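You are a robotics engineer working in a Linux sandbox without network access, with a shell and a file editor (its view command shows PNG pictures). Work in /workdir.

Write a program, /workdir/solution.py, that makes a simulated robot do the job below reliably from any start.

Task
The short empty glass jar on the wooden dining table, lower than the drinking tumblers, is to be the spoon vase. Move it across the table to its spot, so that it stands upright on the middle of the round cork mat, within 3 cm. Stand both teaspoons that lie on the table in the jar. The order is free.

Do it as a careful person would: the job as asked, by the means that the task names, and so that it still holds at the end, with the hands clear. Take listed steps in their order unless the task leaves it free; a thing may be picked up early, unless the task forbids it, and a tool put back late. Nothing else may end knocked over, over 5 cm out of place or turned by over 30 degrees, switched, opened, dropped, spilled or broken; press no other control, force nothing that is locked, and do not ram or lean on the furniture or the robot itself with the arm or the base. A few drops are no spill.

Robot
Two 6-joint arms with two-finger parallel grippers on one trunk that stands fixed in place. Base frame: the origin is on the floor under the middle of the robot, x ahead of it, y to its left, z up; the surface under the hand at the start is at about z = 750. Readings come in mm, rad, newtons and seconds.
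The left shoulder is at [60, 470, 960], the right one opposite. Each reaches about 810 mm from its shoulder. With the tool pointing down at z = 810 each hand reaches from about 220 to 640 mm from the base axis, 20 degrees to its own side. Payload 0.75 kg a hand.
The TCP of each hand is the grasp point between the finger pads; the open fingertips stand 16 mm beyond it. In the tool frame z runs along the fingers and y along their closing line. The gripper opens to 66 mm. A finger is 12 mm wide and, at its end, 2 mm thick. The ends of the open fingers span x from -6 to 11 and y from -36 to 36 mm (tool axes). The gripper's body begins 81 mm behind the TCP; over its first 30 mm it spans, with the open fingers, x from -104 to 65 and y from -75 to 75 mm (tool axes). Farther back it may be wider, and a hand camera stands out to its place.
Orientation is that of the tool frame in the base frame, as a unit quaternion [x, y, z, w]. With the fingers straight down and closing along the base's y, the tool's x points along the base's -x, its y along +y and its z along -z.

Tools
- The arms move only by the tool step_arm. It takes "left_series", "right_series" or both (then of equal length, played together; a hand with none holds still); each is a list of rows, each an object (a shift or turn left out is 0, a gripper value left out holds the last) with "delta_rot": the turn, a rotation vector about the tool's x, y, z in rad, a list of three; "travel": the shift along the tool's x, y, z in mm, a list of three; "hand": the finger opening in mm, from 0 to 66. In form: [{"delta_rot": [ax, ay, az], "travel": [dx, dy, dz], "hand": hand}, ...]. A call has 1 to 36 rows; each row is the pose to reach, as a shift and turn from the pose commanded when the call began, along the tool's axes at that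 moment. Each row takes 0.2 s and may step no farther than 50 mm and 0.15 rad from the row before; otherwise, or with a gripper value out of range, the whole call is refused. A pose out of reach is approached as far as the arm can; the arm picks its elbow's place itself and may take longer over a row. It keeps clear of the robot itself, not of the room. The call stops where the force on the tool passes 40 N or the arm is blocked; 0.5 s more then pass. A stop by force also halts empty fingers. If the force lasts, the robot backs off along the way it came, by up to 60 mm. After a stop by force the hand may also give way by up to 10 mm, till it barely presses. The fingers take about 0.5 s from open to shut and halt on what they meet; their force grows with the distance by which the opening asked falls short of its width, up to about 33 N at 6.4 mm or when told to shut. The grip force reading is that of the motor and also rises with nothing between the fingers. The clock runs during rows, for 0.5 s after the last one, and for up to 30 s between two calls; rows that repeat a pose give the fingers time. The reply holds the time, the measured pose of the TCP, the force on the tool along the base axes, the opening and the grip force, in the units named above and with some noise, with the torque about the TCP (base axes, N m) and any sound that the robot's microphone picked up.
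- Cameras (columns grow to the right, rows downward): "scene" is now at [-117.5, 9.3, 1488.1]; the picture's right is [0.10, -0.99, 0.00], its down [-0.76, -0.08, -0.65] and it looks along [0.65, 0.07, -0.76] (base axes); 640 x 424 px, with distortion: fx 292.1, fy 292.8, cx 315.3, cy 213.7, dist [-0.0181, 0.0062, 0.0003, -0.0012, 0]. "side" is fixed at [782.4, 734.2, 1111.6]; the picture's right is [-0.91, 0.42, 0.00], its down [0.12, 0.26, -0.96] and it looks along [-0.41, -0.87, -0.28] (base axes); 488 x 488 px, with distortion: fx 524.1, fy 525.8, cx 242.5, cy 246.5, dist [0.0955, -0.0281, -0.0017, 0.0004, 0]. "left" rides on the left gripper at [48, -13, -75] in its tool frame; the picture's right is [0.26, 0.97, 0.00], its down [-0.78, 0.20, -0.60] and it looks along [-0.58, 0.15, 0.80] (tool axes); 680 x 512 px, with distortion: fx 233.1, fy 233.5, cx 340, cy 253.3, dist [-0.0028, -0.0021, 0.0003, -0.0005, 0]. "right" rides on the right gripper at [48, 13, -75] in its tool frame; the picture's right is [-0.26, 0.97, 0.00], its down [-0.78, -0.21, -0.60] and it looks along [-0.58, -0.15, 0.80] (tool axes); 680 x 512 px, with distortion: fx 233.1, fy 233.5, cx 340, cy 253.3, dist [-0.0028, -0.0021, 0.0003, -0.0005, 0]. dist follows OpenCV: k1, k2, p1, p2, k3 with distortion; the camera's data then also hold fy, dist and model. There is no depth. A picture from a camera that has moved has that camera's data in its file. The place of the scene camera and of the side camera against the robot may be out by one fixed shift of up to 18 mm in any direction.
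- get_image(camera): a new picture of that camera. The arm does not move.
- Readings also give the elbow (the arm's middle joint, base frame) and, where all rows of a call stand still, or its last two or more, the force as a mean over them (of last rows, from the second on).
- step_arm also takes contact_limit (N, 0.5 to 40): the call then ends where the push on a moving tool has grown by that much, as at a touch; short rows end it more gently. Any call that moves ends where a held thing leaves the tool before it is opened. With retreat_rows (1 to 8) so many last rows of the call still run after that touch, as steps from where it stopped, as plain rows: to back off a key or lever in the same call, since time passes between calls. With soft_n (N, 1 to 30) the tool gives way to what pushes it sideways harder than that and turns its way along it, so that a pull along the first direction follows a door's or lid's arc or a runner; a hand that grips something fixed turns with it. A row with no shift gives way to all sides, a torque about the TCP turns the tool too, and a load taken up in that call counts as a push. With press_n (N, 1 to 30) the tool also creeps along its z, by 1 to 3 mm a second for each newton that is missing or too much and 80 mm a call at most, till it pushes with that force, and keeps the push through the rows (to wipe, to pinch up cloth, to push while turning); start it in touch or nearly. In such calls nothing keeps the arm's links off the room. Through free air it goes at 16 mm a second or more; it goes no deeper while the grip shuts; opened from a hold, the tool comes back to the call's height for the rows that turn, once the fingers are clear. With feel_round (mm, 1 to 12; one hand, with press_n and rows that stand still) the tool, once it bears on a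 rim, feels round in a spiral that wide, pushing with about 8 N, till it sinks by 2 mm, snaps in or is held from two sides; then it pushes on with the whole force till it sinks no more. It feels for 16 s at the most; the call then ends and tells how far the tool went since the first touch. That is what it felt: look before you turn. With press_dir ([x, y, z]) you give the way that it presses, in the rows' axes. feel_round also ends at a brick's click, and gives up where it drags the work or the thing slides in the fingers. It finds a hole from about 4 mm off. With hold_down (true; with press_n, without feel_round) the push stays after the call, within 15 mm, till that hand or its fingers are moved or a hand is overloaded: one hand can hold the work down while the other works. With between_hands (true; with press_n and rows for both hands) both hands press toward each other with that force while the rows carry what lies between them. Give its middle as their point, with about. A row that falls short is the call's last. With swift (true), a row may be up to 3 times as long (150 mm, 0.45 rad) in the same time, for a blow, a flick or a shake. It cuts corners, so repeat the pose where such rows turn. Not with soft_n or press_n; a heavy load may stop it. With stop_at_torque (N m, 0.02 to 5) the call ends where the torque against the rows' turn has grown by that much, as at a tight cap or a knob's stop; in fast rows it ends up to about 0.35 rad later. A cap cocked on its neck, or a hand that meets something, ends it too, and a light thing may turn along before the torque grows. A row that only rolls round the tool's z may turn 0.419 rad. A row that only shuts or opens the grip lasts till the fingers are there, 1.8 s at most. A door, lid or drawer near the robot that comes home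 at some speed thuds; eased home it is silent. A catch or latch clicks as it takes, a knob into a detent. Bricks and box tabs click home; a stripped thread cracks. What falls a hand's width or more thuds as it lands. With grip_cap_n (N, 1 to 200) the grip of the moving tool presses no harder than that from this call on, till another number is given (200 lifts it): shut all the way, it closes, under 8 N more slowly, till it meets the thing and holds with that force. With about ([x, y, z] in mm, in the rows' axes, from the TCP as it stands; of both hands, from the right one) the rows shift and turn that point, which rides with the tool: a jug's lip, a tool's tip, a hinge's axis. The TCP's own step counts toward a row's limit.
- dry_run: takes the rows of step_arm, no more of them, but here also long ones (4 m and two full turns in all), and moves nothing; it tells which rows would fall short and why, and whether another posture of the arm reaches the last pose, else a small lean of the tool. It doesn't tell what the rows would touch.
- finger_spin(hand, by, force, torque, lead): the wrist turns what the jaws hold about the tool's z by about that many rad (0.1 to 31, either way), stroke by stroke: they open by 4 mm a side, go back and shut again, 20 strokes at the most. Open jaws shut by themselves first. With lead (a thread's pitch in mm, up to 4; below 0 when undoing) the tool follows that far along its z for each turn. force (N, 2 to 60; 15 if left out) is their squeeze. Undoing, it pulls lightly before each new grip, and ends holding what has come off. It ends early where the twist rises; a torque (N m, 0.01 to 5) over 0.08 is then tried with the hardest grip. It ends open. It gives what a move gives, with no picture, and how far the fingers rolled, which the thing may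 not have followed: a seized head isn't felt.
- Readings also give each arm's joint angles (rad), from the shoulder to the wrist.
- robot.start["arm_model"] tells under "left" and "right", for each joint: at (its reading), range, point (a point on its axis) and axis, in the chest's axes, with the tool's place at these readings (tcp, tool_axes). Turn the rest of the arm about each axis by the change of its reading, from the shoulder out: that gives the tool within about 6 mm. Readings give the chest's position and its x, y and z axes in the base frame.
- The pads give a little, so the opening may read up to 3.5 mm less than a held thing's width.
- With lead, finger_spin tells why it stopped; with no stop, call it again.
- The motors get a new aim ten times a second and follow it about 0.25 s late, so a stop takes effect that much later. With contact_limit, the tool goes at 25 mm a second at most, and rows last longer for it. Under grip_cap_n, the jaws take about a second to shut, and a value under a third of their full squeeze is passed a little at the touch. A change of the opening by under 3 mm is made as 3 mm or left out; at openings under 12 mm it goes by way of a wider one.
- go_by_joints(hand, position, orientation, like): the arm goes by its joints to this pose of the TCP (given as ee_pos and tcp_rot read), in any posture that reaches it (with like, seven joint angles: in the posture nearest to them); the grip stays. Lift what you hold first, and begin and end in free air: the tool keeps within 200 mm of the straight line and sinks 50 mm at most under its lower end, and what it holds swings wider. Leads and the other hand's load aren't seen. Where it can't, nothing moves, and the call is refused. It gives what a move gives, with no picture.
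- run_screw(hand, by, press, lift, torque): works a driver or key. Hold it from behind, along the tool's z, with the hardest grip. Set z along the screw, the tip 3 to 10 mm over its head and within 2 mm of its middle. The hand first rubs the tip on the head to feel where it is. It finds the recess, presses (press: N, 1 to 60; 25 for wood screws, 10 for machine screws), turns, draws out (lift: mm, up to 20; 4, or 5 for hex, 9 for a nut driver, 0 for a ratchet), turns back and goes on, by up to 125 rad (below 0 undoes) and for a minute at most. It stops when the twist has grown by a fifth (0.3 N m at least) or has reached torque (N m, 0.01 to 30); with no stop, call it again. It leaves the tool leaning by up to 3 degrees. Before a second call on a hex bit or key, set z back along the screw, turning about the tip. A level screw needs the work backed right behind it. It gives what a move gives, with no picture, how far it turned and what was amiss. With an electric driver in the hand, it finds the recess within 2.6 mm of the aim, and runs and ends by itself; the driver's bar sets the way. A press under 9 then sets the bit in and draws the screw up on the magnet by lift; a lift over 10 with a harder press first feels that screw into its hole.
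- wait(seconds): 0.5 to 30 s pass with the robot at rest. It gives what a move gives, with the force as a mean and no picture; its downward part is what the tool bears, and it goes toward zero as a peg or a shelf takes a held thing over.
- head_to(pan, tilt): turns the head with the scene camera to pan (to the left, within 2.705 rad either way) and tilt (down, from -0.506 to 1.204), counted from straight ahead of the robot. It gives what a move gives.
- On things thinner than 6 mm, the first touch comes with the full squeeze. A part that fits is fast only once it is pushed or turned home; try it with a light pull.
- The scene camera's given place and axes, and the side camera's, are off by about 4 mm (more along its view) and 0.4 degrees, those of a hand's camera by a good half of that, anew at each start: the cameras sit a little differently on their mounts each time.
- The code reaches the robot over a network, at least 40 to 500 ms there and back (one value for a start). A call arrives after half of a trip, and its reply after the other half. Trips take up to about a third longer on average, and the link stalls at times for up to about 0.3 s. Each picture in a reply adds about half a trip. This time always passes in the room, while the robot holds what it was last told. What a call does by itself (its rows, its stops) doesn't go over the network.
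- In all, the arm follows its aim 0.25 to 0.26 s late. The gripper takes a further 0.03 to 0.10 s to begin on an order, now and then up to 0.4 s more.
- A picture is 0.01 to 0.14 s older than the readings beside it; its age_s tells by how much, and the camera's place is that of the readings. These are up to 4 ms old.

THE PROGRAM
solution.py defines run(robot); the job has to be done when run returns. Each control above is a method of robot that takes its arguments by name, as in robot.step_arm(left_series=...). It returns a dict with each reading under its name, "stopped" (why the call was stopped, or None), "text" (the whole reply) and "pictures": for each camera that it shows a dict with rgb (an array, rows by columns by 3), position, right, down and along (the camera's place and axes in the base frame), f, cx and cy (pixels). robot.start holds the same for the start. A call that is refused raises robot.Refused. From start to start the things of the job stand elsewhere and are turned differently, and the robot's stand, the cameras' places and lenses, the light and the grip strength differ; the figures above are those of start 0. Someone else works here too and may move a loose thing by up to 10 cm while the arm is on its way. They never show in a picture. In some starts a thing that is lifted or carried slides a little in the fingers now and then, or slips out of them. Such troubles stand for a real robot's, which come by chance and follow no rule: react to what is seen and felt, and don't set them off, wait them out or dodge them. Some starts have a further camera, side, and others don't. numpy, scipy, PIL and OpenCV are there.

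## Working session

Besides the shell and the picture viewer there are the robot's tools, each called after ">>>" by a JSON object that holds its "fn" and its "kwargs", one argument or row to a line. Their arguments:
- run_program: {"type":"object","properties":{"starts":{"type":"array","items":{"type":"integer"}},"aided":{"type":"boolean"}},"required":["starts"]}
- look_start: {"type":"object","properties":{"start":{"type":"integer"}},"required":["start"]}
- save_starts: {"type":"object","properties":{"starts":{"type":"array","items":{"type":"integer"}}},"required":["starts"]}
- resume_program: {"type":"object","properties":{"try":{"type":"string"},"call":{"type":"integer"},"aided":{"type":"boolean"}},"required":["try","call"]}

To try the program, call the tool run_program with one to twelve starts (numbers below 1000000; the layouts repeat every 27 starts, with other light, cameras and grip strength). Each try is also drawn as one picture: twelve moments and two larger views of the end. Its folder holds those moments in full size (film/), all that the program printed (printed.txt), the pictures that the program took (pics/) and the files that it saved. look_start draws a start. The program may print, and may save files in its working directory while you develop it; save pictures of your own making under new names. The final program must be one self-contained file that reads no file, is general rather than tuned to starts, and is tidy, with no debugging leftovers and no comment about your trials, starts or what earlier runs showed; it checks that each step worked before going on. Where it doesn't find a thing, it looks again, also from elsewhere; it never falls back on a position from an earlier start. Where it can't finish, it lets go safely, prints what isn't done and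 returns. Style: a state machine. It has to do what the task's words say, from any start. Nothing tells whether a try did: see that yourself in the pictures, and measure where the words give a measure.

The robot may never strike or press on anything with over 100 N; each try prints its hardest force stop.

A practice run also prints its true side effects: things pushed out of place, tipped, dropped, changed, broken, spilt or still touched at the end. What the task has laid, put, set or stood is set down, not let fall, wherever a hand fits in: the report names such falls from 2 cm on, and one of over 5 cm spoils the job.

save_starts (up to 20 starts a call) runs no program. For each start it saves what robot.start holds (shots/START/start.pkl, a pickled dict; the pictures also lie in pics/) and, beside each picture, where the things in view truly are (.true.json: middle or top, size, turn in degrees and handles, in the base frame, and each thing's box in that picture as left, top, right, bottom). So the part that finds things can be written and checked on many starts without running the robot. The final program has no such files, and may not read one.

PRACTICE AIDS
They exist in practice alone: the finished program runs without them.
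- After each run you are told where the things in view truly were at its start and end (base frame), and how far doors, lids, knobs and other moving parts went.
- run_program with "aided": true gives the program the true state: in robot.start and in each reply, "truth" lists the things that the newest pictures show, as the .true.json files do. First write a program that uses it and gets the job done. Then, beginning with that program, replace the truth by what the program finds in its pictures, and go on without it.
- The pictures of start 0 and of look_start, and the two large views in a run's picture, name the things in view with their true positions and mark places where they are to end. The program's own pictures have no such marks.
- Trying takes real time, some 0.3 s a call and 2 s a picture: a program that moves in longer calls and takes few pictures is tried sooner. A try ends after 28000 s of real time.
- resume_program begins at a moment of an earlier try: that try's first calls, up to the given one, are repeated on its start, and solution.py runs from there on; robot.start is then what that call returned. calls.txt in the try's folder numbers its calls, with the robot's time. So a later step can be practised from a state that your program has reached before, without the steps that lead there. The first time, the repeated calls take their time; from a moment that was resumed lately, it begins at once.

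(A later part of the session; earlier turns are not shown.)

```bash
cd /workdir && wc -l src/*.py && cat src/a_geometry.py src/b_vision.py
```

```text
  225 src/a_geometry.py
  334 src/b_vision.py
   75 src/c_things.py
  197 src/d_arm.py
   86 src/e_plans.py
  536 src/f_job.py
 1453 total
"""Stand the jelly jar on the cork mat, then stand both teaspoons in the jar.

Things are found by matching their known outlines to edges in the pictures. The same
matches feed a Kalman filter that learns how far each hand and camera truly is from its
readings. A state machine moves the things and looks at the result of every step.

Lengths are in mm and angles in rad. A pose is a 4 x 4 matrix in the base frame.
"""

import collections
import copy
import functools
import itertools

import cv2
import numpy as np
from scipy.spatial.transform import Rotation

TABLE_Z = 750.0
MAT_RADIUS, MAT_HEIGHT = 74.6, 12.0
JAR_PROFILE = ((30.0, 0.0), (33.3, 4.5), (33.3, 59.0), (28.0, 73.0), (28.0, 88.0))  # radius, z
JAR_RADIUS, JAR_HEIGHT, JAR_FLOOR, JAR_MOUTH = 34.0, 88.0, 5.0, 25.0
SPOON_HALF = 72.0  # a spoon's x runs from its handle's end at -72 to its bowl's tip at 72
WORK_AREA = ((230.0, 830.0), (-620.0, 560.0))
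DEG = np.pi / 180
UP = np.array([0.0, 0.0, 1.0])


# ----------------------------------------------------------------------------- geometry

def about_x(angle):
    c, s = np.cos(angle), np.sin(angle)
    return np.array([[1, 0, 0], [0, c, -s], [0, s, c]])


def about_y(angle):
    c, s = np.cos(angle), np.sin(angle)
    return np.array([[c, 0, s], [0, 1, 0], [-s, 0, c]])


def about_z(angle):
    c, s = np.cos(angle), np.sin(angle)
    return np.array([[c, -s, 0], [s, c, 0], [0, 0, 1]])


def rotation(vector):
    return cv2.Rodrigues(np.array(vector, float))[0]


def rotation_vector(matrix):
    return Rotation.from_matrix(matrix).as_rotvec()


def make_pose(position=(0, 0, 0), axes=None):
    pose = np.eye(4)
    pose[:3, 3] = position
    if axes is not None:
        pose[:3, :3] = axes
    return pose


def invert(pose):
    return make_pose(-pose[:3, 3] @ pose[:3, :3], pose[:3, :3].T)


def carry(pose, points):
    """Points given in the pose's own frame, in the frame that the pose is given in."""
    return np.asarray(points, float) @ pose[:3, :3].T + pose[:3, 3]


def shifted(pose, shift):
    return make_pose(pose[:3, 3] + shift, pose[:3, :3])


def nudged(pose, change):
    """The pose shifted by change[:3] and turned in its place by change[3:]."""
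    return make_pose(pose[:3, 3] + change[:3], rotation(change[3:]) @ pose[:3, :3])


def difference(goal, pose):
    """The change that nudges pose onto goal."""
    return np.r_[goal[:3, 3] - pose[:3, 3], rotation_vector(goal[:3, :3] @ pose[:3, :3].T)]


def between(start, goal, mm, rad):
    """Poses from start (left out) to goal, in steps of at most this size."""
    change = difference(goal, start)
    count = 1 + int(max(np.linalg.norm(change[:3]) / mm, np.linalg.norm(change[3:]) / rad))
    return [nudged(start, change * k / count) for k in range(1, count + 1)]


def heading(vector):
    return np.arctan2(vector[1], vector[0])


def level(angle):
    return np.array([np.cos(angle), np.sin(angle), 0.0])


def gap(a, b):
    """The distance between two places as seen from above."""
    return float(np.hypot(a[0] - b[0], a[1] - b[1]))


def tool_axes(azimuth, tilt):
    """The fingers point along the azimuth, tilt away from straight down, camera below."""
    return about_z(azimuth) @ about_y(np.pi - tilt)


def spread(mm, degrees):
    """Standard deviations of a shift and a turn, as six numbers."""
    return np.r_[np.broadcast_to(mm, 3), np.broadcast_to(degrees, 3) * DEG]


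# --------------------------------------------------------------------------- kinematics

UPPER_ARM, ELBOW_SET, FOREARM, HAND = np.hypot(300, 59.5), np.arctan2(59.5, 300), 300.0, 199.7
JOINT_LOW = np.array([-3.054, -1.815, 0.3, -3.054, -1.832, -3.054])
JOINT_HIGH = np.array([3.054, 1.221, 3.106, 3.054, 2.199, 3.054])


class Chain:
    """One arm's six joints: base yaw, shoulder, elbow, forearm roll, wrist pitch, roll."""

    def __init__(self, side):
        self.sign = 1 if side == "right" else -1
        self.shoulder = np.array([60.0, -470.0 * self.sign, 960.0])

    def elbow(self, q):
        slope = q[1] + ELBOW_SET
        return self.shoulder + UPPER_ARM * (np.sin(slope) * level(self.sign * q[0])
                                            + np.cos(slope) * UP)

    def forward(self, q):
        forearm = about_z(self.sign * q[0]) @ about_y(q[1] + q[2])
        axes = forearm @ about_z(self.sign * q[3]) @ about_y(q[4]) @ about_z(self.sign * q[5])
        return make_pose(self.elbow(q) + FOREARM * forearm[:, 2] + HAND * axes[:, 2], axes)

    def inverse(self, pose):
        """The elbow-up postures that reach the pose, whatever the joints' ranges."""
        wrist = pose[:3, 3] - HAND * pose[:3, 2] - self.shoulder
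        reach = np.linalg.norm(wrist)
        if not 50 < reach < UPPER_ARM + FOREARM - 0.1:
            return []
        at_shoulder = np.arccos((UPPER_ARM**2 + reach**2 - FOREARM**2) / (2 * UPPER_ARM * reach))
        at_wrist = np.arccos((FOREARM**2 + reach**2 - UPPER_ARM**2) / (2 * FOREARM * reach))
        slope = np.arccos(wrist[2] / reach)
        upper, lower = slope - at_shoulder - ELBOW_SET, slope + at_wrist
        m = (about_z(heading(wrist)) @ about_y(lower)).T @ pose[:3, :3]
        return [np.array([self.sign * heading(wrist), upper, lower - upper,
                          self.sign * heading(flip * m[:2, 2]),
                          flip * np.arccos(np.clip(m[2, 2], -1, 1)),
                          self.sign * np.arctan2(flip * m[2, 1], -flip * m[2, 0])])
                for flip in (1, -1)]


# ------------------------------------------------------------------------------- belief

class Belief:
    """A joint Gaussian over named blocks of unknowns."""

    def __init__(self):
        self.slots = {}
        self.mean = np.zeros(0)
        self.cov = np.zeros((0, 0))

    def __getitem__(self, name):
        return self.mean[self.slots[name]]

    def reset(self, name, sigmas):
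        if name not in self.slots:
            self.slots[name] = len(self.mean) + np.arange(len(sigmas))
            self.mean = np.pad(self.mean, (0, len(sigmas)))
            self.cov = np.pad(self.cov, (0, len(sigmas)))
        self.fade(name, 0.0, sigmas)

    def fade(self, name, kept, sigmas):
        """Keeps a share of what is known about a block; the rest is drawn anew."""
        slot = self.slots[name]
        self.mean[slot] *= kept
        self.cov[slot] *= kept
        self.cov[:, slot] *= kept
        self.cov[slot, slot] += (1 - kept**2) * np.square(sigmas)

    def at(self, mean):
        other = copy.copy(self)
        other.mean = mean
        return other

    def released(self, name, value, sigmas):
        """A copy in which all that is known of a block is that it lies near value."""
        other = copy.deepcopy(self)
        other.reset(name, sigmas)
        other.mean[other.slots[name]] = value
        return other

    def adopt(self, other):
        self.mean, self.cov = other.mean, other.cov

    def updated(self, errors, names, sigmas, guess=None, robust=True):
        """Iterated Kalman update towards errors(belief) = 0, which depend on these blocks.

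        Gives the new belief, how surprising the errors were, and the sigmas that were used.
        """
        x = self.mean if guess is None else guess
        used = sigmas
        for _ in range(3):
            error = errors(self.at(x))
            slope = np.zeros((len(error), len(x)))
            for i in np.concatenate([self.slots[name] for name in names]):
                step = np.zeros(len(x))
                step[i] = 1e-4
                slope[:, i] = (errors(self.at(x + step)) - error) / 1e-4
            innovation = slope @ (x - self.mean) - error
            for _ in range(3 if robust else 1):
                weight = np.linalg.inv(slope @ self.cov @ slope.T + np.diag(used**2))
                gain = self.cov @ slope.T @ weight
                if robust:
                    left = innovation - slope @ gain @ innovation
                    used = sigmas * np.sqrt(1 + (2 * left / sigmas) ** 2)
            x = self.mean + gain @ innovation
        result = self.at(x)
        cov = self.cov - gain @ slope @ self.cov
        result.cov = (cov + cov.T) / 2
        return result, float(innovation @ weight @ innovation), used


# ------------------------------------------------------------------------------- shapes
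# A shape's outline(eye) gives points on its outline and their tangents, in the shape's own
# frame, running counter-clockwise as seen from the eye (K x 3, so K outlines at once).
# Its contrast(step) tells how much a step in (light, steel, cork), inside less outside, is its edge.

def membership(labels):
    """A points x parts matrix that tells to which part of an outline each point belongs."""
    return (np.array(labels)[:, None] == np.unique(labels)).astype(float)


class Mat:
    clear_edge = 0.08
    parts = membership(np.arange(40) // 8)

    def outline(self, eye):
        a = np.linspace(0, 2 * np.pi, 40, endpoint=False)
        points = np.c_[MAT_RADIUS * np.cos(a), MAT_RADIUS * np.sin(a), np.full(40, MAT_HEIGHT)]
        return points[None], np.c_[-np.sin(a), np.cos(a), 0 * a][None]

    def contrast(self, step):
        return np.maximum(step[..., 2] + 0.3 * step[..., 0], -0.5 * step[..., 1])


class Spoon:
    clear_edge = 0.1
    END_WIDTH, NECK_WIDTH, NECK_X, BOWL_WIDTH = 7.7, 3.6, 28.0, 14.7  # half widths
    HANDLE_Z, BOWL_Z = 3.0, 6.5

    def __init__(self, first=-SPOON_HALF, reversed_edge=-1.0):
        self.reversed_edge = reversed_edge
        x = np.linspace(4 - SPOON_HALF, self.NECK_X - 4, 10)
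        side = np.c_[x, -np.interp(x, (-SPOON_HALF, self.NECK_X), (self.END_WIDTH, self.NECK_WIDTH)),
                     np.full(10, self.HANDLE_Z)]
        a = np.linspace(-2.5, 2.5, 13)
        length = (SPOON_HALF - self.NECK_X) / 2
        bowl = np.c_[SPOON_HALF + length * (np.cos(a) - 1), self.BOWL_WIDTH * np.sin(a),
                     np.full(13, self.BOWL_Z)]
        end = [(-SPOON_HALF, y, self.HANDLE_Z) for y in (-2.5, 0, 2.5)]
        points = np.vstack([side, side * (1, -1, 1), bowl, end])
        tangents = np.vstack([[(1, 0, 0)] * 10, [(-1, 0, 0)] * 10,
                              np.c_[-np.sin(a), self.BOWL_WIDTH / length * np.cos(a), 0 * a],
                              [(0, -1, 0)] * 3])
        wanted = points[:, 0] >= first
        self.points, self.tangents = points[wanted], tangents[wanted]
        self.parts = membership(np.repeat(range(6), (10, 10, 4, 5, 4, 3))[wanted])

    def outline(self, eye):
        return self.points[None], self.tangents * np.sign(eye[:, 2])[:, None, None]

    def contrast(self, step):
        return np.maximum(step[..., 1], -self.reversed_edge * step[..., 1])


class Vessel:
    """An upright body of revolution, from its profile and the number of points per piece."""

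    def __init__(self, profile, counts, clear_edge, darker=0.0, lighter=0.0, greyer=0.0):
        self.radius, self.z = np.array(profile, float).T
        self.counts, self.clear_edge = counts, clear_edge
        self.darker, self.lighter, self.greyer = darker, lighter, greyer
        self.parts = membership(np.arange(2 * sum(counts)) * 6 // (2 * sum(counts)))

    def outline(self, eye):
        radius, z = self.radius, self.z
        flare = np.diff(radius) / np.diff(z)
        away = np.maximum(np.hypot(eye[:, :1], eye[:, 1:2]), 1.0)
        grazing = np.arccos(np.clip((radius[:-1] + flare * (eye[:, 2:] - z[:-1])) / away, -1, 1))
        facing = np.arctan2(eye[:, 1:2], eye[:, :1])

        def place(r, height, angle):
            r, height, angle = np.broadcast_arrays(r, height, facing + angle)
            return np.stack([r * np.cos(angle), r * np.sin(angle), height], -1)

        def half(side, ahead):
            share = (np.arange(self.counts[0]) + 0.5 + ahead) / self.counts[0]
            angle = share * grazing[:, 1:2]
            ring = (angle - ahead / self.counts[0] * grazing[:, 1:2] > grazing[:, :1]).astype(int)
            pieces = [place(radius[ring], z[ring], side * angle)]
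            for k, count in enumerate(self.counts[1:], 1):
                share = (np.arange(count) + 0.5 + ahead) / count
                pieces.append(place(radius[k] + share * (radius[k + 1] - radius[k]),
                                    z[k] + share * (z[k + 1] - z[k]), side * grazing[:, k:k + 1]))
            return np.concatenate(pieces, 1)

        points = np.concatenate([half(1, 0), half(-1, 0)], 1)
        return points, 10 * (np.concatenate([half(1, 0.02), half(-1, -0.02)], 1) - points)

    def contrast(self, step):
        light, steel = step[..., 0], step[..., 1]
        return np.maximum(-self.darker * light, self.lighter * light + self.greyer * steel)


class Fingertips:
    clear_edge = 0.5

    def __init__(self, opening):
        y = opening / 2
        corners = np.array([(14.4, y + 12, -10), (9.1, y + 1, 16), (9.1, y, 16), (-0.7, y, 16),
                            (-5.6, y, -10)])
        edges = ((0, 1, (0.3, 0.5, 0.7, 0.9)), (2, 3, (0.3, 0.5, 0.7)), (3, 4, (0.15, 0.3, 0.45)))
        points = np.array([corners[a] + k * (corners[b] - corners[a])
                           for a, b, shares in edges for k in shares])
        tangents = np.array([corners[b] - corners[a] for a, b, shares in edges for _ in shares])
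        self.points = np.vstack([points, points * (1, -1, 1)])
        self.tangents = np.vstack([tangents, tangents * (-1, 1, -1)]) / 20
        self.parts = membership(np.arange(20) // 10)

    def outline(self, eye):
        return self.points[None], self.tangents[None]

    def contrast(self, step):
        return -step[..., 0]


MAT, SPOON = Mat(), Spoon()
HELD_SPOON = Spoon(first=-36.0, reversed_edge=0.4)
JAR = Vessel(JAR_PROFILE, (5, 8, 2, 2), clear_edge=0.1, darker=1.0, lighter=0.3)
TUMBLER = Vessel(((28, 0), (29, 4), (33.3, 115)), (1, 14), clear_edge=0.1, darker=0.8, lighter=1.0)
SHAKER = Vessel(((18, 0), (19, 4), (22, 35), (16, 66), (18, 77)), (3, 4, 4, 1), clear_edge=0.2,
                darker=1.0, greyer=1.0)


# ------------------------------------------------------------------------------- vision

FINGER_SHADOW = np.array([(-1, 0, 16), (9, 0, 16), (17, 23, -29), (28, 22, -43), (28, 45, -52),
                          (10, 45, -70), (-24, 0, -72), (-24, 0, -56)], float)


class View:
    """One picture. For a hand camera, arm is the arm that carries it."""

    def __init__(self, picture, arms, camera, fingers_hide=True):
        self.name = camera
        self.arm = arms.get(camera)
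        self.readings = {arm: arm.q.copy() for arm in arms.values()}
        u, _, v = np.linalg.svd(np.array([picture[k] for k in ("right", "down", "along")]).T)
        self.told = make_pose(picture["position"], u @ v)
        self.focal = np.array([picture["f"], picture.get("fy", picture["f"])])
        self.centre = np.array([picture["cx"], picture["cy"]])
        self.distortion = np.array(picture.get("dist", np.zeros(5)), float)
        self.rgb = np.asarray(picture["rgb"], np.float32)[..., :3]
        self.free = np.ones(self.rgb.shape[:2], np.float32)
        self.layers = {}
        if self.arm:
            self.mount = invert(self.arm.chain.forward(self.arm.q)) @ self.told
            if fingers_hide:
                self.hide_fingers(self.arm.belief)
        else:
            black = (self.rgb.max(-1) < 90) & (np.ptp(self.rgb, axis=-1) < 22)
            black = cv2.morphologyEx(black.astype(np.uint8), cv2.MORPH_OPEN, np.ones((9, 9), np.uint8))
            self.free -= cv2.dilate(black, np.ones((7, 7), np.uint8))

    def hide_fingers(self, belief):
        to_camera = invert(nudged(self.mount, belief[self.name + " camera"]))
        for side in (1, -1):
            v = carry(to_camera, (FINGER_SHADOW + (0, self.arm.opening / 2, 0)) * (1, side, 1))
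            corners = (v[:, :2] / v[:, 2:] * self.focal + self.centre).round().astype(np.int32)
            cv2.fillPoly(self.free, [corners], 0)
        self.free = cv2.erode(self.free, np.ones((11, 11), np.uint8))

    def pose(self, belief):
        if not self.arm:
            return nudged(self.told, belief[self.name + " camera"])
        tool = self.arm.tool(belief, self.readings[self.arm])
        return tool @ nudged(self.mount, belief[self.name + " camera"])

    def unknowns(self):
        return {self.name + " camera"} | (self.arm.unknowns() if self.arm else set())

    def pixels(self, points):
        """Where points given in the camera's frame show."""
        depth = np.maximum(points[..., 2], 1.0)
        x, y = points[..., 0] / depth, points[..., 1] / depth
        k1, k2, p1, p2, k3 = self.distortion.tolist()
        r = np.minimum(x * x + y * y, 4.0)
        scale = 1 + r * (k1 + r * (k2 + r * k3))
        return np.stack([x * scale + 2 * p1 * x * y + p2 * (r + 2 * x * x),
                         y * scale + 2 * p2 * x * y + p1 * (r + 2 * y * y)], -1) * self.focal + self.centre

    def sample(self, pixels, blur):
        """(light, steel, cork, free) at these pixels (K x M x 2); free is 0 where nothing shows."""
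        blur = round(blur, 1)
        if blur not in self.layers:
            rgb = cv2.GaussianBlur(self.rgb, (0, 0), blur)
            red, green, blue = np.moveaxis(rgb, -1, 0)
            self.layers[blur] = np.dstack([np.log(rgb.mean(-1) + 10), (blue - 0.65 * red) / 100,
                                           np.log((green + 15) / (red + 15)), self.free])
        return cv2.remap(self.layers[blur], pixels.astype(np.float32), None, cv2.INTER_LINEAR,
                         borderMode=cv2.BORDER_CONSTANT)

    def trace(self, shape, poses):
        """A shape's outline at poses in the camera's frame: points, pixels, outward normals."""
        axes, places = poses[:, :3, :3].transpose(0, 2, 1), poses[:, None, :3, 3]
        points, tangents = shape.outline(-np.einsum("kij,kj->ki", axes, places[:, 0]))
        seen = points @ axes + places
        pixels = self.pixels(seen)
        along = self.pixels(seen + 0.2 * tangents @ axes) - pixels
        along /= np.linalg.norm(along, axis=-1, keepdims=True) + 1e-9
        return points, pixels, np.stack([-along[..., 1], along[..., 0]], -1)

    def scores(self, shape, poses, slack):
        """How well the shape shows at each pose in the camera's frame, give or take slack mm."""
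        scale = self.focal[0] / max(np.median(np.linalg.norm(poses[:, :3, 3], axis=1)), 60.0)
        blur = max(0.5, 0.5 * slack * scale)
        scores = []
        for first in range(0, len(poses), 8000):
            _, pixels, normals = self.trace(shape, poses[first:first + 8000])
            across = normals * (0.4 + blur)
            along = across[..., ::-1] * (1, -1)
            inside, outside, beyond, ahead, behind = (
                self.sample(pixels + offset, blur)
                for offset in (-across, across, 3 * across, along, -along))
            free = np.minimum(inside[..., 3], beyond[..., 3]) > 0.99
            edge = shape.contrast(inside - outside)
            clutter = sum(np.maximum(shape.contrast(step), shape.contrast(-step))
                          for step in (ahead - behind, outside - beyond))
            support = free * np.tanh(edge / (shape.clear_edge + clutter))
            parts = (support @ shape.parts + 0.4) / (free @ shape.parts + 1)
            whole = support.sum(1) / np.maximum(free.sum(1), 0.75 * free.shape[1])
            weakest = np.sort(parts, 1)[:, :2].mean(1)
            scores.append(np.sqrt(np.maximum(whole, 0) * np.maximum(weakest, 0)))
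        return np.concatenate(scores)

    def bars(self, lines):
        """How well a narrow bar shows along lines of points (K x M x 3) in the camera's frame.

        Gives the points' pixels, the support at each, and a bar's half width in pixels.
        """
        pixels = self.pixels(lines)
        along = pixels[:, -1:] - pixels[:, :1]
        half = Spoon.END_WIDTH * self.focal[0] / np.median(lines[..., 2]) + 1.5
        across = half * along[..., ::-1] * (1, -1) / (np.linalg.norm(along, axis=-1, keepdims=True) + 1e-6)
        middle, left, right = (self.sample(pixels + k * across, half / 6) for k in (0, 1, -1))
        ridge = np.sqrt(np.maximum(np.sum((middle - left)[..., :3] * (middle - right)[..., :3], -1), 0))
        return pixels, np.tanh((ridge / 0.2) ** 2) * (np.minimum(left, right)[..., 3] > 0.99), half

    def edges(self, shape, pose, reach):
        """The strongest edge within reach pixels of each point of the outline.

        Gives the points, their edges' pixels, the normals, and the edges' strength, which
        is below 0 where a point is hidden.
        """
        points, pixels, normals = (a[0] for a in self.trace(shape, pose[None]))
        offsets = np.arange(-reach - 1.5, reach + 1.6, 0.5)
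        profile = self.sample(pixels[:, None] + normals[:, None] * offsets[:, None], 0.7)
        strength = shape.contrast(profile[:, :-4] - profile[:, 4:]) / shape.clear_edge
        offsets = offsets[2:-2]
        best = 1 + np.argmax((strength * np.exp(-0.5 * (offsets / reach) ** 2))[:, 1:-1], 1)
        before, peak, after = (strength[np.arange(len(best)), best + k] for k in (-1, 0, 1))
        fine = np.clip(0.5 * (before - after) / np.minimum(before - 2 * peak + after, -1e-6), -1, 1)
        found = pixels + normals * (offsets[best] + 0.5 * fine)[:, None]
        free = profile[..., 3].min(1) > 0.99
        return points, found, normals, np.where(free, np.maximum(peak, 0), -1.0)


def poses_at(places, yaws=(0.0,)):
    """Upright poses at all these places, each with all these yaws."""
    poses = np.array([make_pose(axes=about_z(yaw)) for yaw in yaws])[None].repeat(len(places), 0)
    poses[..., :3, 3] = np.asarray(places)[:, None]
    return poses.reshape(-1, 4, 4)


def bare_table(x, y):
    return np.full(np.shape(x), TABLE_Z)


def grid(area, step, floor):
    x, y = np.meshgrid(*(np.arange(low, high + 0.01, step) for low, high in area), indexing="ij")
    return np.stack([x, y, floor(x, y)], -1)


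def around(place, radius):
    return tuple((centre - radius, centre + radius) for centre in place[:2])


def runs_on(view, pose):
    """Whether a piece of cutlery, at this pose in the camera's frame, is longer than a spoon."""
    probes = [[(x, y, Spoon.HANDLE_Z) for y in (-20, -3, 0, 3, 20)] for x in (-88, 88)]
    _, steel, _, free = np.moveaxis(view.sample(view.pixels(carry(pose, probes)), 0.7), -1, 0)
    ridge = steel[:, 1:-1].max(1) - np.maximum(steel[:, 0], steel[:, -1])
    return bool(np.any(ridge * free.min(1) > 1.5 * SPOON.clear_edge))


def search(view, belief, shape, area, count, floor):
    """The likeliest places of a shape that rests in an area, as (score, pose), best first.

    floor gives the height of the surface at places.
    """
    to_camera = invert(view.pose(belief))
    step = {MAT: 6.0, SPOON: 3.0}.get(shape, 3.5)
    places, yaws, turns = grid(area, step, floor), (0.0,), np.zeros(1)
    if shape is SPOON:
        flat = view.sample(view.pixels(carry(to_camera, places + Spoon.HANDLE_Z * UP)), 0.7)
        ridge = cv2.morphologyEx(flat[..., 1].copy(), cv2.MORPH_TOPHAT, np.ones((7, 7), np.uint8))
        ridge *= cv2.erode(flat[..., 3], np.ones((3, 3), np.uint8))
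        places = places.reshape(-1, 3)[np.argsort(-ridge, axis=None)[:500 + ridge.size // 20]]
        yaws, turns = np.arange(0, 360, 6) * DEG, np.add.outer((0, 180), range(-4, 5, 2)) * DEG
    poses = poses_at(places.reshape(-1, 3), yaws)
    scores = view.scores(shape, to_camera @ poses, step)
    found = []
    for _ in range(count + 3):
        best = poses[np.argmax(scores)]
        scores[np.linalg.norm(poses[:, :3, 3] - best[:3, 3], axis=1) < 32] = -1
        close = poses_at(grid(around(best[:, 3], 2 * step), step / 3, floor).reshape(-1, 3),
                         heading(best[:, 0]) + turns.ravel())
        fine = view.scores(shape, to_camera @ close, step / 2)
        best = close[np.argmax(fine)]
        if not (shape is SPOON and runs_on(view, to_camera @ best)):
            found.append((float(fine.max()), best))
    return sorted(found, key=lambda entry: -entry[0])[:count]


def leaning_handles():
    """Points along the handle, top first, for each way that a spoon can lean in the jar."""
    tips = [(x, y, JAR_FLOOR) for x in range(-28, 1, 4) for y in range(-20, 21, 4) if np.hypot(x, y) < 29]
    lines = []
    for tip, rim in itertools.product(np.array(tips), (JAR_MOUTH - 6, JAR_MOUTH - 2)):
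        along = (rim, 0, JAR_HEIGHT) - tip
        lines.append(tip + np.outer(np.linspace(138, 55, 14), along / np.linalg.norm(along)))
    return np.concatenate([lines @ about_z(angle).T for angle in np.arange(0, 360, 4) * DEG])


def clearest_bars(bars, least):
    """The indices of the lines that show in several views at once, one for each bar."""
    while True:
        scores = np.mean([support.mean(1) for _, support, _ in bars], 0)
        best = np.argmax(scores)
        if scores[best] < least:
            return
        yield best
        for pixels, support, half in bars:
            support *= np.linalg.norm(pixels[:, :, None] - pixels[best], axis=-1).min(-1) > half
```

```bash
cd /workdir && cat src/c_things.py src/d_arm.py
```

```text
# ------------------------------------------------------------------------------- things

class Thing:
    """A thing whose pose is in the belief: in the base frame, or in the tool that holds it."""

    def __init__(self, name, shape):
        self.name, self.shape = name, shape
        self.origin = self.holder = None

    def put(self, belief, pose, sigmas, holder=None):
        self.origin, self.holder = pose, holder
        belief.reset(self.name, sigmas)

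    def own_pose(self, belief):
        return nudged(self.origin, belief[self.name])

    def pose(self, belief, readings=None):
        if not self.holder:
            return self.own_pose(belief)
        return self.holder.tool(belief, readings and readings[self.holder]) @ self.own_pose(belief)

    def unknowns(self):
        return {self.name} | (self.holder.unknowns() if self.holder else set())


class Match:
    """A shape's outline drawn onto the edges of a view.

    relative(belief) is the shape's pose in the camera's frame; it shows near the given pose.
    """

    def __init__(self, view, shape, pose, relative, unknowns, prior, reaches=(6, 3, 2)):
        self.view, self.relative, self.unknowns = view, relative, sorted(unknowns)
        self.belief, self.quality, self.visible = prior, 0.0, 0.0
        for reach in reaches:
            points, pixels, normals, strength = view.edges(shape, pose, reach)
            clear = strength > 0.6
            if clear.sum() < 6:
                return
            self.points, self.pixels, self.normals = points[clear], pixels[clear], normals[clear]
            scale = view.focal[0] / np.linalg.norm(carry(pose, self.points), axis=1)
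            noise = np.hypot(0.6, 0.5 * scale)
            self.belief, self.surprise, self.sigmas = prior.updated(
                self.errors, self.unknowns, noise, self.belief.mean)
            pose = relative(self.belief)
        self.visible = np.mean(strength >= 0)
        self.quality = np.sum(np.abs(self.errors(self.belief)) < 1.3 * noise) / np.sum(strength >= 0)

    def errors(self, belief):
        shown = self.view.pixels(carry(self.relative(belief), self.points))
        return np.sum((shown - self.pixels) * self.normals, axis=1)

    def good(self):
        return self.visible > 0.3 and self.quality > 0.6


def track(belief, view, thing, near, looseness, shape=None, shown=None):
    """Measures a thing that shows near this pose of its own. True if it is clearly there.

    If the view agrees with where the thing was, it teaches the hand's and the camera's
    errors as well. Otherwise the thing has moved, and its old place is forgotten.
    """
    def relative(state):
        return invert(view.pose(state)) @ thing.pose(state, view.readings)

    loose = belief.released(thing.name, difference(near, thing.origin), looseness)
    first = relative(loose) if shown is None else invert(view.pose(belief)) @ shown
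    match = Match(view, shape or thing.shape, first, relative, view.unknowns() | thing.unknowns(), loose)
    if match.good():
        unmoved, surprise, _ = belief.updated(match.errors, match.unknowns, match.sigmas,
                                              match.belief.mean, robust=False)
        belief.adopt(unmoved if surprise < match.surprise + 16 else match.belief)
    return match.good()


# --------------------------------------------------------------------------------- arms

JOINT_ERRORS = np.array([0.7, 0.7, 0.7, 2.0, 2.0, 2.0]) * DEG
PLAY = spread(1.5, 0.35)  # what the joints' errors leave unexplained; it changes with posture
FULL_OPENING = 66.0

# Friction keeps a joint's reading off its aim, by at least this much as it rises or falls.
RISING_LAG = np.array([-2.5, 5.0, 1.0, -8.0, -3.5, -4.0]) / 1000
FALLING_LAG = np.array([3.0, 8.0, 12.0, 4.5, 5.5, 4.0]) / 1000
SAG_PER_REACH = np.array([0.0, 0.07, 0.0, 0.0, 0.0, 0.0]) / 1000

# Balls (x, y, z, radius) that cover a finger, with y from its pad, and the rest of the hand.
FINGER_BALLS = np.array([(4, 1, 11, 5), (4, 5, -3, 9), (4, 10, -20, 15), (2, 15, -48, 26)], float)
BODY_BALLS = np.array([(x, y, -98, 22) for x in (-18, 18) for y in (-57, -19, 19, 57)]
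                      + [(-76, y, -120, 32) for y in (-10, 10)] + [(48, y, -84, 22) for y in (-10, 10)]
                      + [(-10, 0, -140, 45), (0, 0, -200, 42)], float)
SPOON_BALLS = np.array([(x, 0, 3, 8) for x in range(-64, 30, 22)] + [(45, 0, 3, 15), (62, 0, 3, 11)],
                       float)
NO_LOAD = np.zeros((0, 4))


class Setback(Exception):
    """A step has not worked."""


class Arm:
    """Moves one hand to true poses, in spite of the joints' errors and friction."""

    def __init__(self, side, robot, belief, on_reply):
        self.side, self.robot, self.belief, self.on_reply = side, robot, belief, on_reply
        self.chain = Chain(side)
        self.q = self.aim = self.opening = None
        self.load = NO_LOAD
        self.trail = []  # the postures that the arm has come by since its fingers last moved
        belief.reset(side + " joints", JOINT_ERRORS)
        belief.reset(side + " play", PLAY)
        belief.reset(side + " camera", spread(2.2, 0.3))

    def read(self, reply):
        q = np.delete(reply[self.side + "_joint angles"], 2)
        if self.q is None:
            self.aim = q
        else:
            self.belief.fade(self.side + " play", np.exp(-0.6 * np.linalg.norm(q - self.q)), PLAY)
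        self.q, self.opening = q, max(reply[self.side + "_grip_width"], 0.0)

    def unknowns(self):
        return {self.side + " joints", self.side + " play"}

    def tool(self, belief=None, q=None):
        belief = belief or self.belief
        pose = self.chain.forward((self.q if q is None else q) + belief[self.side + " joints"])
        return nudged(pose, belief[self.side + " play"])

    def postures(self, pose):
        """The joint readings at which the tool truly has this pose."""
        found = self.chain.inverse(nudged(pose, -self.belief[self.side + " play"]))
        return [(q - self.belief[self.side + " joints"] + np.pi) % (2 * np.pi) - np.pi for q in found]

    def courses(self, poses):
        """The ways through these poses that keep off the joints' ends, as (strain, postures).

        A straight wrist is hard to steer, and a straight elbow makes friction read as force.
        """
        for course in map(np.array, zip(*map(self.postures, poses))):
            margin = min((course - JOINT_LOW).min(), (JOINT_HIGH - course).min())
            wrist = np.abs(course[:, 4]).min()
            if margin > 0.07 and wrist > 0.2 and np.abs(np.diff(course, axis=0)).max(initial=0) < 1.5:
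                stretch = max(65 * DEG - course[:, 2].min(), 0) / (12 * DEG)
                twist = np.abs(course[:, 3]).max() / (90 * DEG)
                yield 0.1 / margin + 0.15 / wrist**2 + stretch**2 + twist**4, course

    def room(self, q, obstacles, opening, load=NO_LOAD):
        """The least distance of the arm and a load from upright cylinders (x, y, radius, top)."""
        finger = FINGER_BALLS + (0, opening / 2, 0, 0)
        balls = np.vstack([finger, finger * (1, -1, 1, 1), load, BODY_BALLS])
        tool = self.tool(q=q)
        centres = carry(tool, balls[:, :3])
        centres = np.vstack([centres, np.linspace(centres[-1], self.chain.elbow(q), 5)])
        radii = np.r_[balls[:, 3], np.full(5, 45.0)]
        x, y, radius, top = np.array(obstacles, float).reshape(-1, 4).T[..., None]
        beside = np.hypot(centres[:, 0] - x, centres[:, 1] - y) - radius
        above = centres[:, 2] - top
        away = np.where(np.minimum(beside, above) > 0, np.hypot(beside, above), np.maximum(beside, above))
        return float((away - radii).min(initial=1e3))

    def lag_for(self, lag, start, goal):
        """The lag that the joints will have at goal, coming from start with this lag."""
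        falling = FALLING_LAG + SAG_PER_REACH * gap(self.chain.forward(goal) @ (0, 0, -150, 1),
                                                    self.chain.shoulder)
        lag = np.where(goal > start + 0.001, np.minimum(lag, RISING_LAG), lag)
        return np.where(goal < start - 0.001, np.maximum(lag, falling), lag)

    def call(self, control, **arguments):
        """False if the force reading has ended the call early."""
        try:
            reply = getattr(self.robot, control)(**arguments)
        except self.robot.Refused as refusal:
            raise Setback(f"the {self.side} arm refused a move: {refusal}") from refusal
        self.on_reply(reply)
        if reply["stopped"]:
            self.aim = self.q
            if "force" not in reply["stopped"]:
                raise Setback(f"the {self.side} arm {reply['stopped']}")
        return not reply["stopped"]

    def aim_at(self, aim):
        """Gives the joints an aim outright; all other moves only add to the last one."""
        pose = self.chain.forward(aim)
        if self.call("go_by_joints", hand=self.side, position=pose[:3, 3].tolist(),
                     orientation=Rotation.from_matrix(pose[:3, :3]).as_quat().tolist(),
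                     like=np.insert(aim, 2, 0.0).tolist()):
            self.aim = aim

    def follow(self, way):
        """Goes through the postures that way() gives, and on from where a force stops it."""
        if not self.trail or np.abs(self.q - self.trail[-1]).max() > 0.04:
            self.trail.append(self.q)
        if not any(self.play(way()) for _ in range(3)):
            raise Setback(f"the {self.side} arm is held up")
        if np.abs(self.q - self.aim).max() > 0.15:
            self.aim_at(self.aim)

    def play(self, postures):
        q, lag, aims = self.q, self.q - self.aim, [self.chain.forward(self.aim)]
        for posture in postures:
            lag = self.lag_for(lag, q, posture)
            q = np.where(np.abs(posture - q) > 0.001, posture, q)
            aims += between(aims[-1], self.chain.forward(q - lag), 48.0, 0.14)
        for first in range(0, len(aims) - 1, 35):
            rows = [{"travel": row[:3, 3].tolist(), "delta_rot": rotation_vector(row[:3, :3]).tolist()}
                    for row in invert(aims[first]) @ np.array(aims[first + 1:first + 36])]
            if not self.call("step_arm", **{self.side + "_series": rows + rows[-1:]}):
                return False
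        self.aim = q - lag
        return True

    def swing(self, goal):
        """Goes to a posture with all joints turning evenly, and eases in and out."""
        def way():
            poses = [self.chain.forward(q) for q in np.linspace(self.q, goal, 11)]
            steps = np.abs([difference(b, a) for a, b in zip(poses, poses[1:])])
            count = 3 + int(12 * max(np.linalg.norm(steps[:, :3], axis=1).max() / 45,
                                     np.linalg.norm(steps[:, 3:], axis=1).max() / 0.13,
                                     np.abs(goal - self.q).max() / 1.3))
            speeds = np.minimum(np.minimum(np.arange(1, count + 1), np.arange(count, 0, -1)), 3)
            return self.q + np.outer(np.cumsum(speeds) / speeds.sum(), goal - self.q)

        self.follow(way)

    def move(self, goal, step=15.0):
        """Goes to a pose on a straight line, step mm to a row."""
        def way():
            course = [self.q]
            for pose in between(self.tool(), goal, step, 0.08):
                postures = self.postures(pose)
                if not postures:
                    raise Setback(f"the {self.side} arm cannot reach that far")
                course.append(min(postures, key=lambda q: np.abs(q - course[-1]).max()))
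            return course[1:]

        self.follow(way)

    def withdraw(self, shift):
        """Shifts the hand, and draws it towards the shoulder as far as its reach demands."""
        pose = self.tool()
        inward = level(heading(self.chain.shoulder - pose[:3, 3]))
        goals = [shifted(pose, shift + back * inward) for back in range(0, 200, 10)]
        self.move(next((goal for goal in goals if any(q[2] > 30 * DEG for q in self.postures(goal))), pose))

    def miss(self, goal):
        return goal[:3, 3] - self.tool()[:3, 3]

    def settle(self, goal, tolerance=1.5, step=15.0):
        for _ in range(4):
            self.move(goal, step=step)
            if np.linalg.norm(self.miss(goal)) < tolerance:
                return

    def touch_down(self, goal, beyond):
        """Lowers the hand towards goal, and at most beyond mm farther, until it is borne."""
        for _ in range(20):
            height = self.tool()[2, 3]
            if height < goal[2, 3] - beyond:
                break
            self.move(shifted(goal, (height - 4 - goal[2, 3]) * UP))
            if self.tool()[2, 3] > height - 1.2 and height < goal[2, 3] + beyond:
                return True
        return False

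    def grip(self, opening):
        rows = {self.side + "_series": [{"hand": opening}] * 3}
        self.trail = []
        if not any(self.call("step_arm", **rows) for _ in range(3)):
            raise Setback(f"the {self.side} fingers are held up")
```

```bash
cd /workdir && cat src/e_plans.py
```

```text
# -------------------------------------------------------------------------------- plans

CAMERA, SIGHT = np.array([48.0, 0, -75]), np.array([-0.12, 0, 0.99])  # the view past the fingers
TIP, TIP_HALF = np.array([4.2, 0, 16]), 4.9  # the middle and half the length of a fingertip's edge
NECK_FOOT = 74.5  # the fingers keep above the jar's shoulder
CARRY_HEIGHT = 32.0
SPOON_OPENING, RELEASE_OPENING = 40.0, 26.0
SPOON_TIP = np.array([SPOON_HALF, 0, 3.5])
# The way of a spoon's tip into the jar: (past the jar's axis, above its foot). It ends on the
# near side of the floor, which leaves room for another spoon to lean across the middle.
WAY_IN = ((-8, JAR_HEIGHT + 85), (-8, JAR_HEIGHT + 14), (-10, 58), (-17, JAR_FLOOR + 4))

Plan = collections.namedtuple("Plan", "cost arm settings start")


def outlook(target, axes, distance):
    """The tool's pose, with these axes, from which its camera sees target at this distance."""
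    return make_pose(target - axes @ (CAMERA + distance * SIGHT), axes)


def backed(pose, back, up):
    """The pose drawn back along the fingers, though never downwards, and raised."""
    x, y, z = -back * pose[:3, 2]
    return shifted(pose, (x, y, max(z, 0) + up))


def neck_grip(foot, azimuth, tilt):
    """The tool's pose for holding the jar, which stands at foot, by its neck."""
    axes = tool_axes(azimuth, tilt)
    tip = foot + NECK_FOOT * UP + np.sin(tilt) * (8 * level(azimuth) + TIP_HALF * UP)
    return make_pose(tip - axes @ TIP, axes)


def handle_grip(spoon, hold, lean, roll, skew=0.0):
    """The tool's pose for pinching a lying spoon at x = hold, leaning towards its bowl.

    With no roll the camera is on the bowl's side, with half a turn on the other.
    """
    axes = tool_axes(heading(spoon[:, 0]) + np.pi + skew, -lean) @ about_z(roll)
    tip = carry(spoon, (hold, 0, 0)) + TIP_HALF * abs(np.sin(lean)) * UP
    return make_pose(tip - axes @ TIP, axes)


def way_in(jar, in_hand, azimuth, incline):
    """The tool's poses for standing the spoon in the jar, its handle leaning off the hand."""
    axes = tool_axes(azimuth, np.pi / 2 - incline) * (1, -1, -1)
    return [make_pose(jar + past * level(azimuth) + height * UP - axes @ SPOON_TIP, axes)
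            @ invert(in_hand) for past, height in WAY_IN]


def jar_route(start, goal, obstacles):
    """Places along a short way that keeps the jar clear, with one bend at the most."""
    x, y, radius, _ = np.array(obstacles, float).reshape(-1, 4).T[..., None]

    def cost(bend):
        way = np.vstack([np.linspace(start, bend, 20), np.linspace(bend, goal, 21)[1:]])
        room = np.hypot(way[:, 0] - x, way[:, 1] - y) - radius - JAR_RADIUS
        crowding = np.maximum(35 - room, 0).max(1, initial=0) ** 2 + np.maximum(15 - room, 0).sum(1)
        first, second = gap(start, bend), gap(bend, goal)
        return first + second + 0.3 * abs(first - second) + crowding.sum()

    bends = grid(around((start + goal) / 2, 240), 20, bare_table).reshape(-1, 3)
    return [start, min(bends, key=cost), goal]


def best_plan(options, poses, obstacles, opening, sequel=lambda arm, *settings: 0.0):
    """The cheapest of the options (cost, arm, settings) whose poses are in reach and have room.

    sequel gives the cost of what has to follow an option.
    """
    best = Plan(np.inf, None, None, None)
    for cost, arm, settings in sorted(options, key=lambda option: option[0]):
        if cost >= best.cost:
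            break
        for strain, course in arm.courses(poses(arm, *settings)):
            total = cost + strain + 0.1 * np.abs(course[0] - arm.q).sum()
            if total < best.cost:
                room = min(arm.room(q, obstacles[arm], opening) for q in course)
                total += (max(30 - room, 0) / 8) ** 2 if room > -4 else np.inf
            if total < best.cost:
                total += sequel(arm, *settings)
            if total < best.cost:
                best = Plan(total, arm, settings, course[0])
    return best
```

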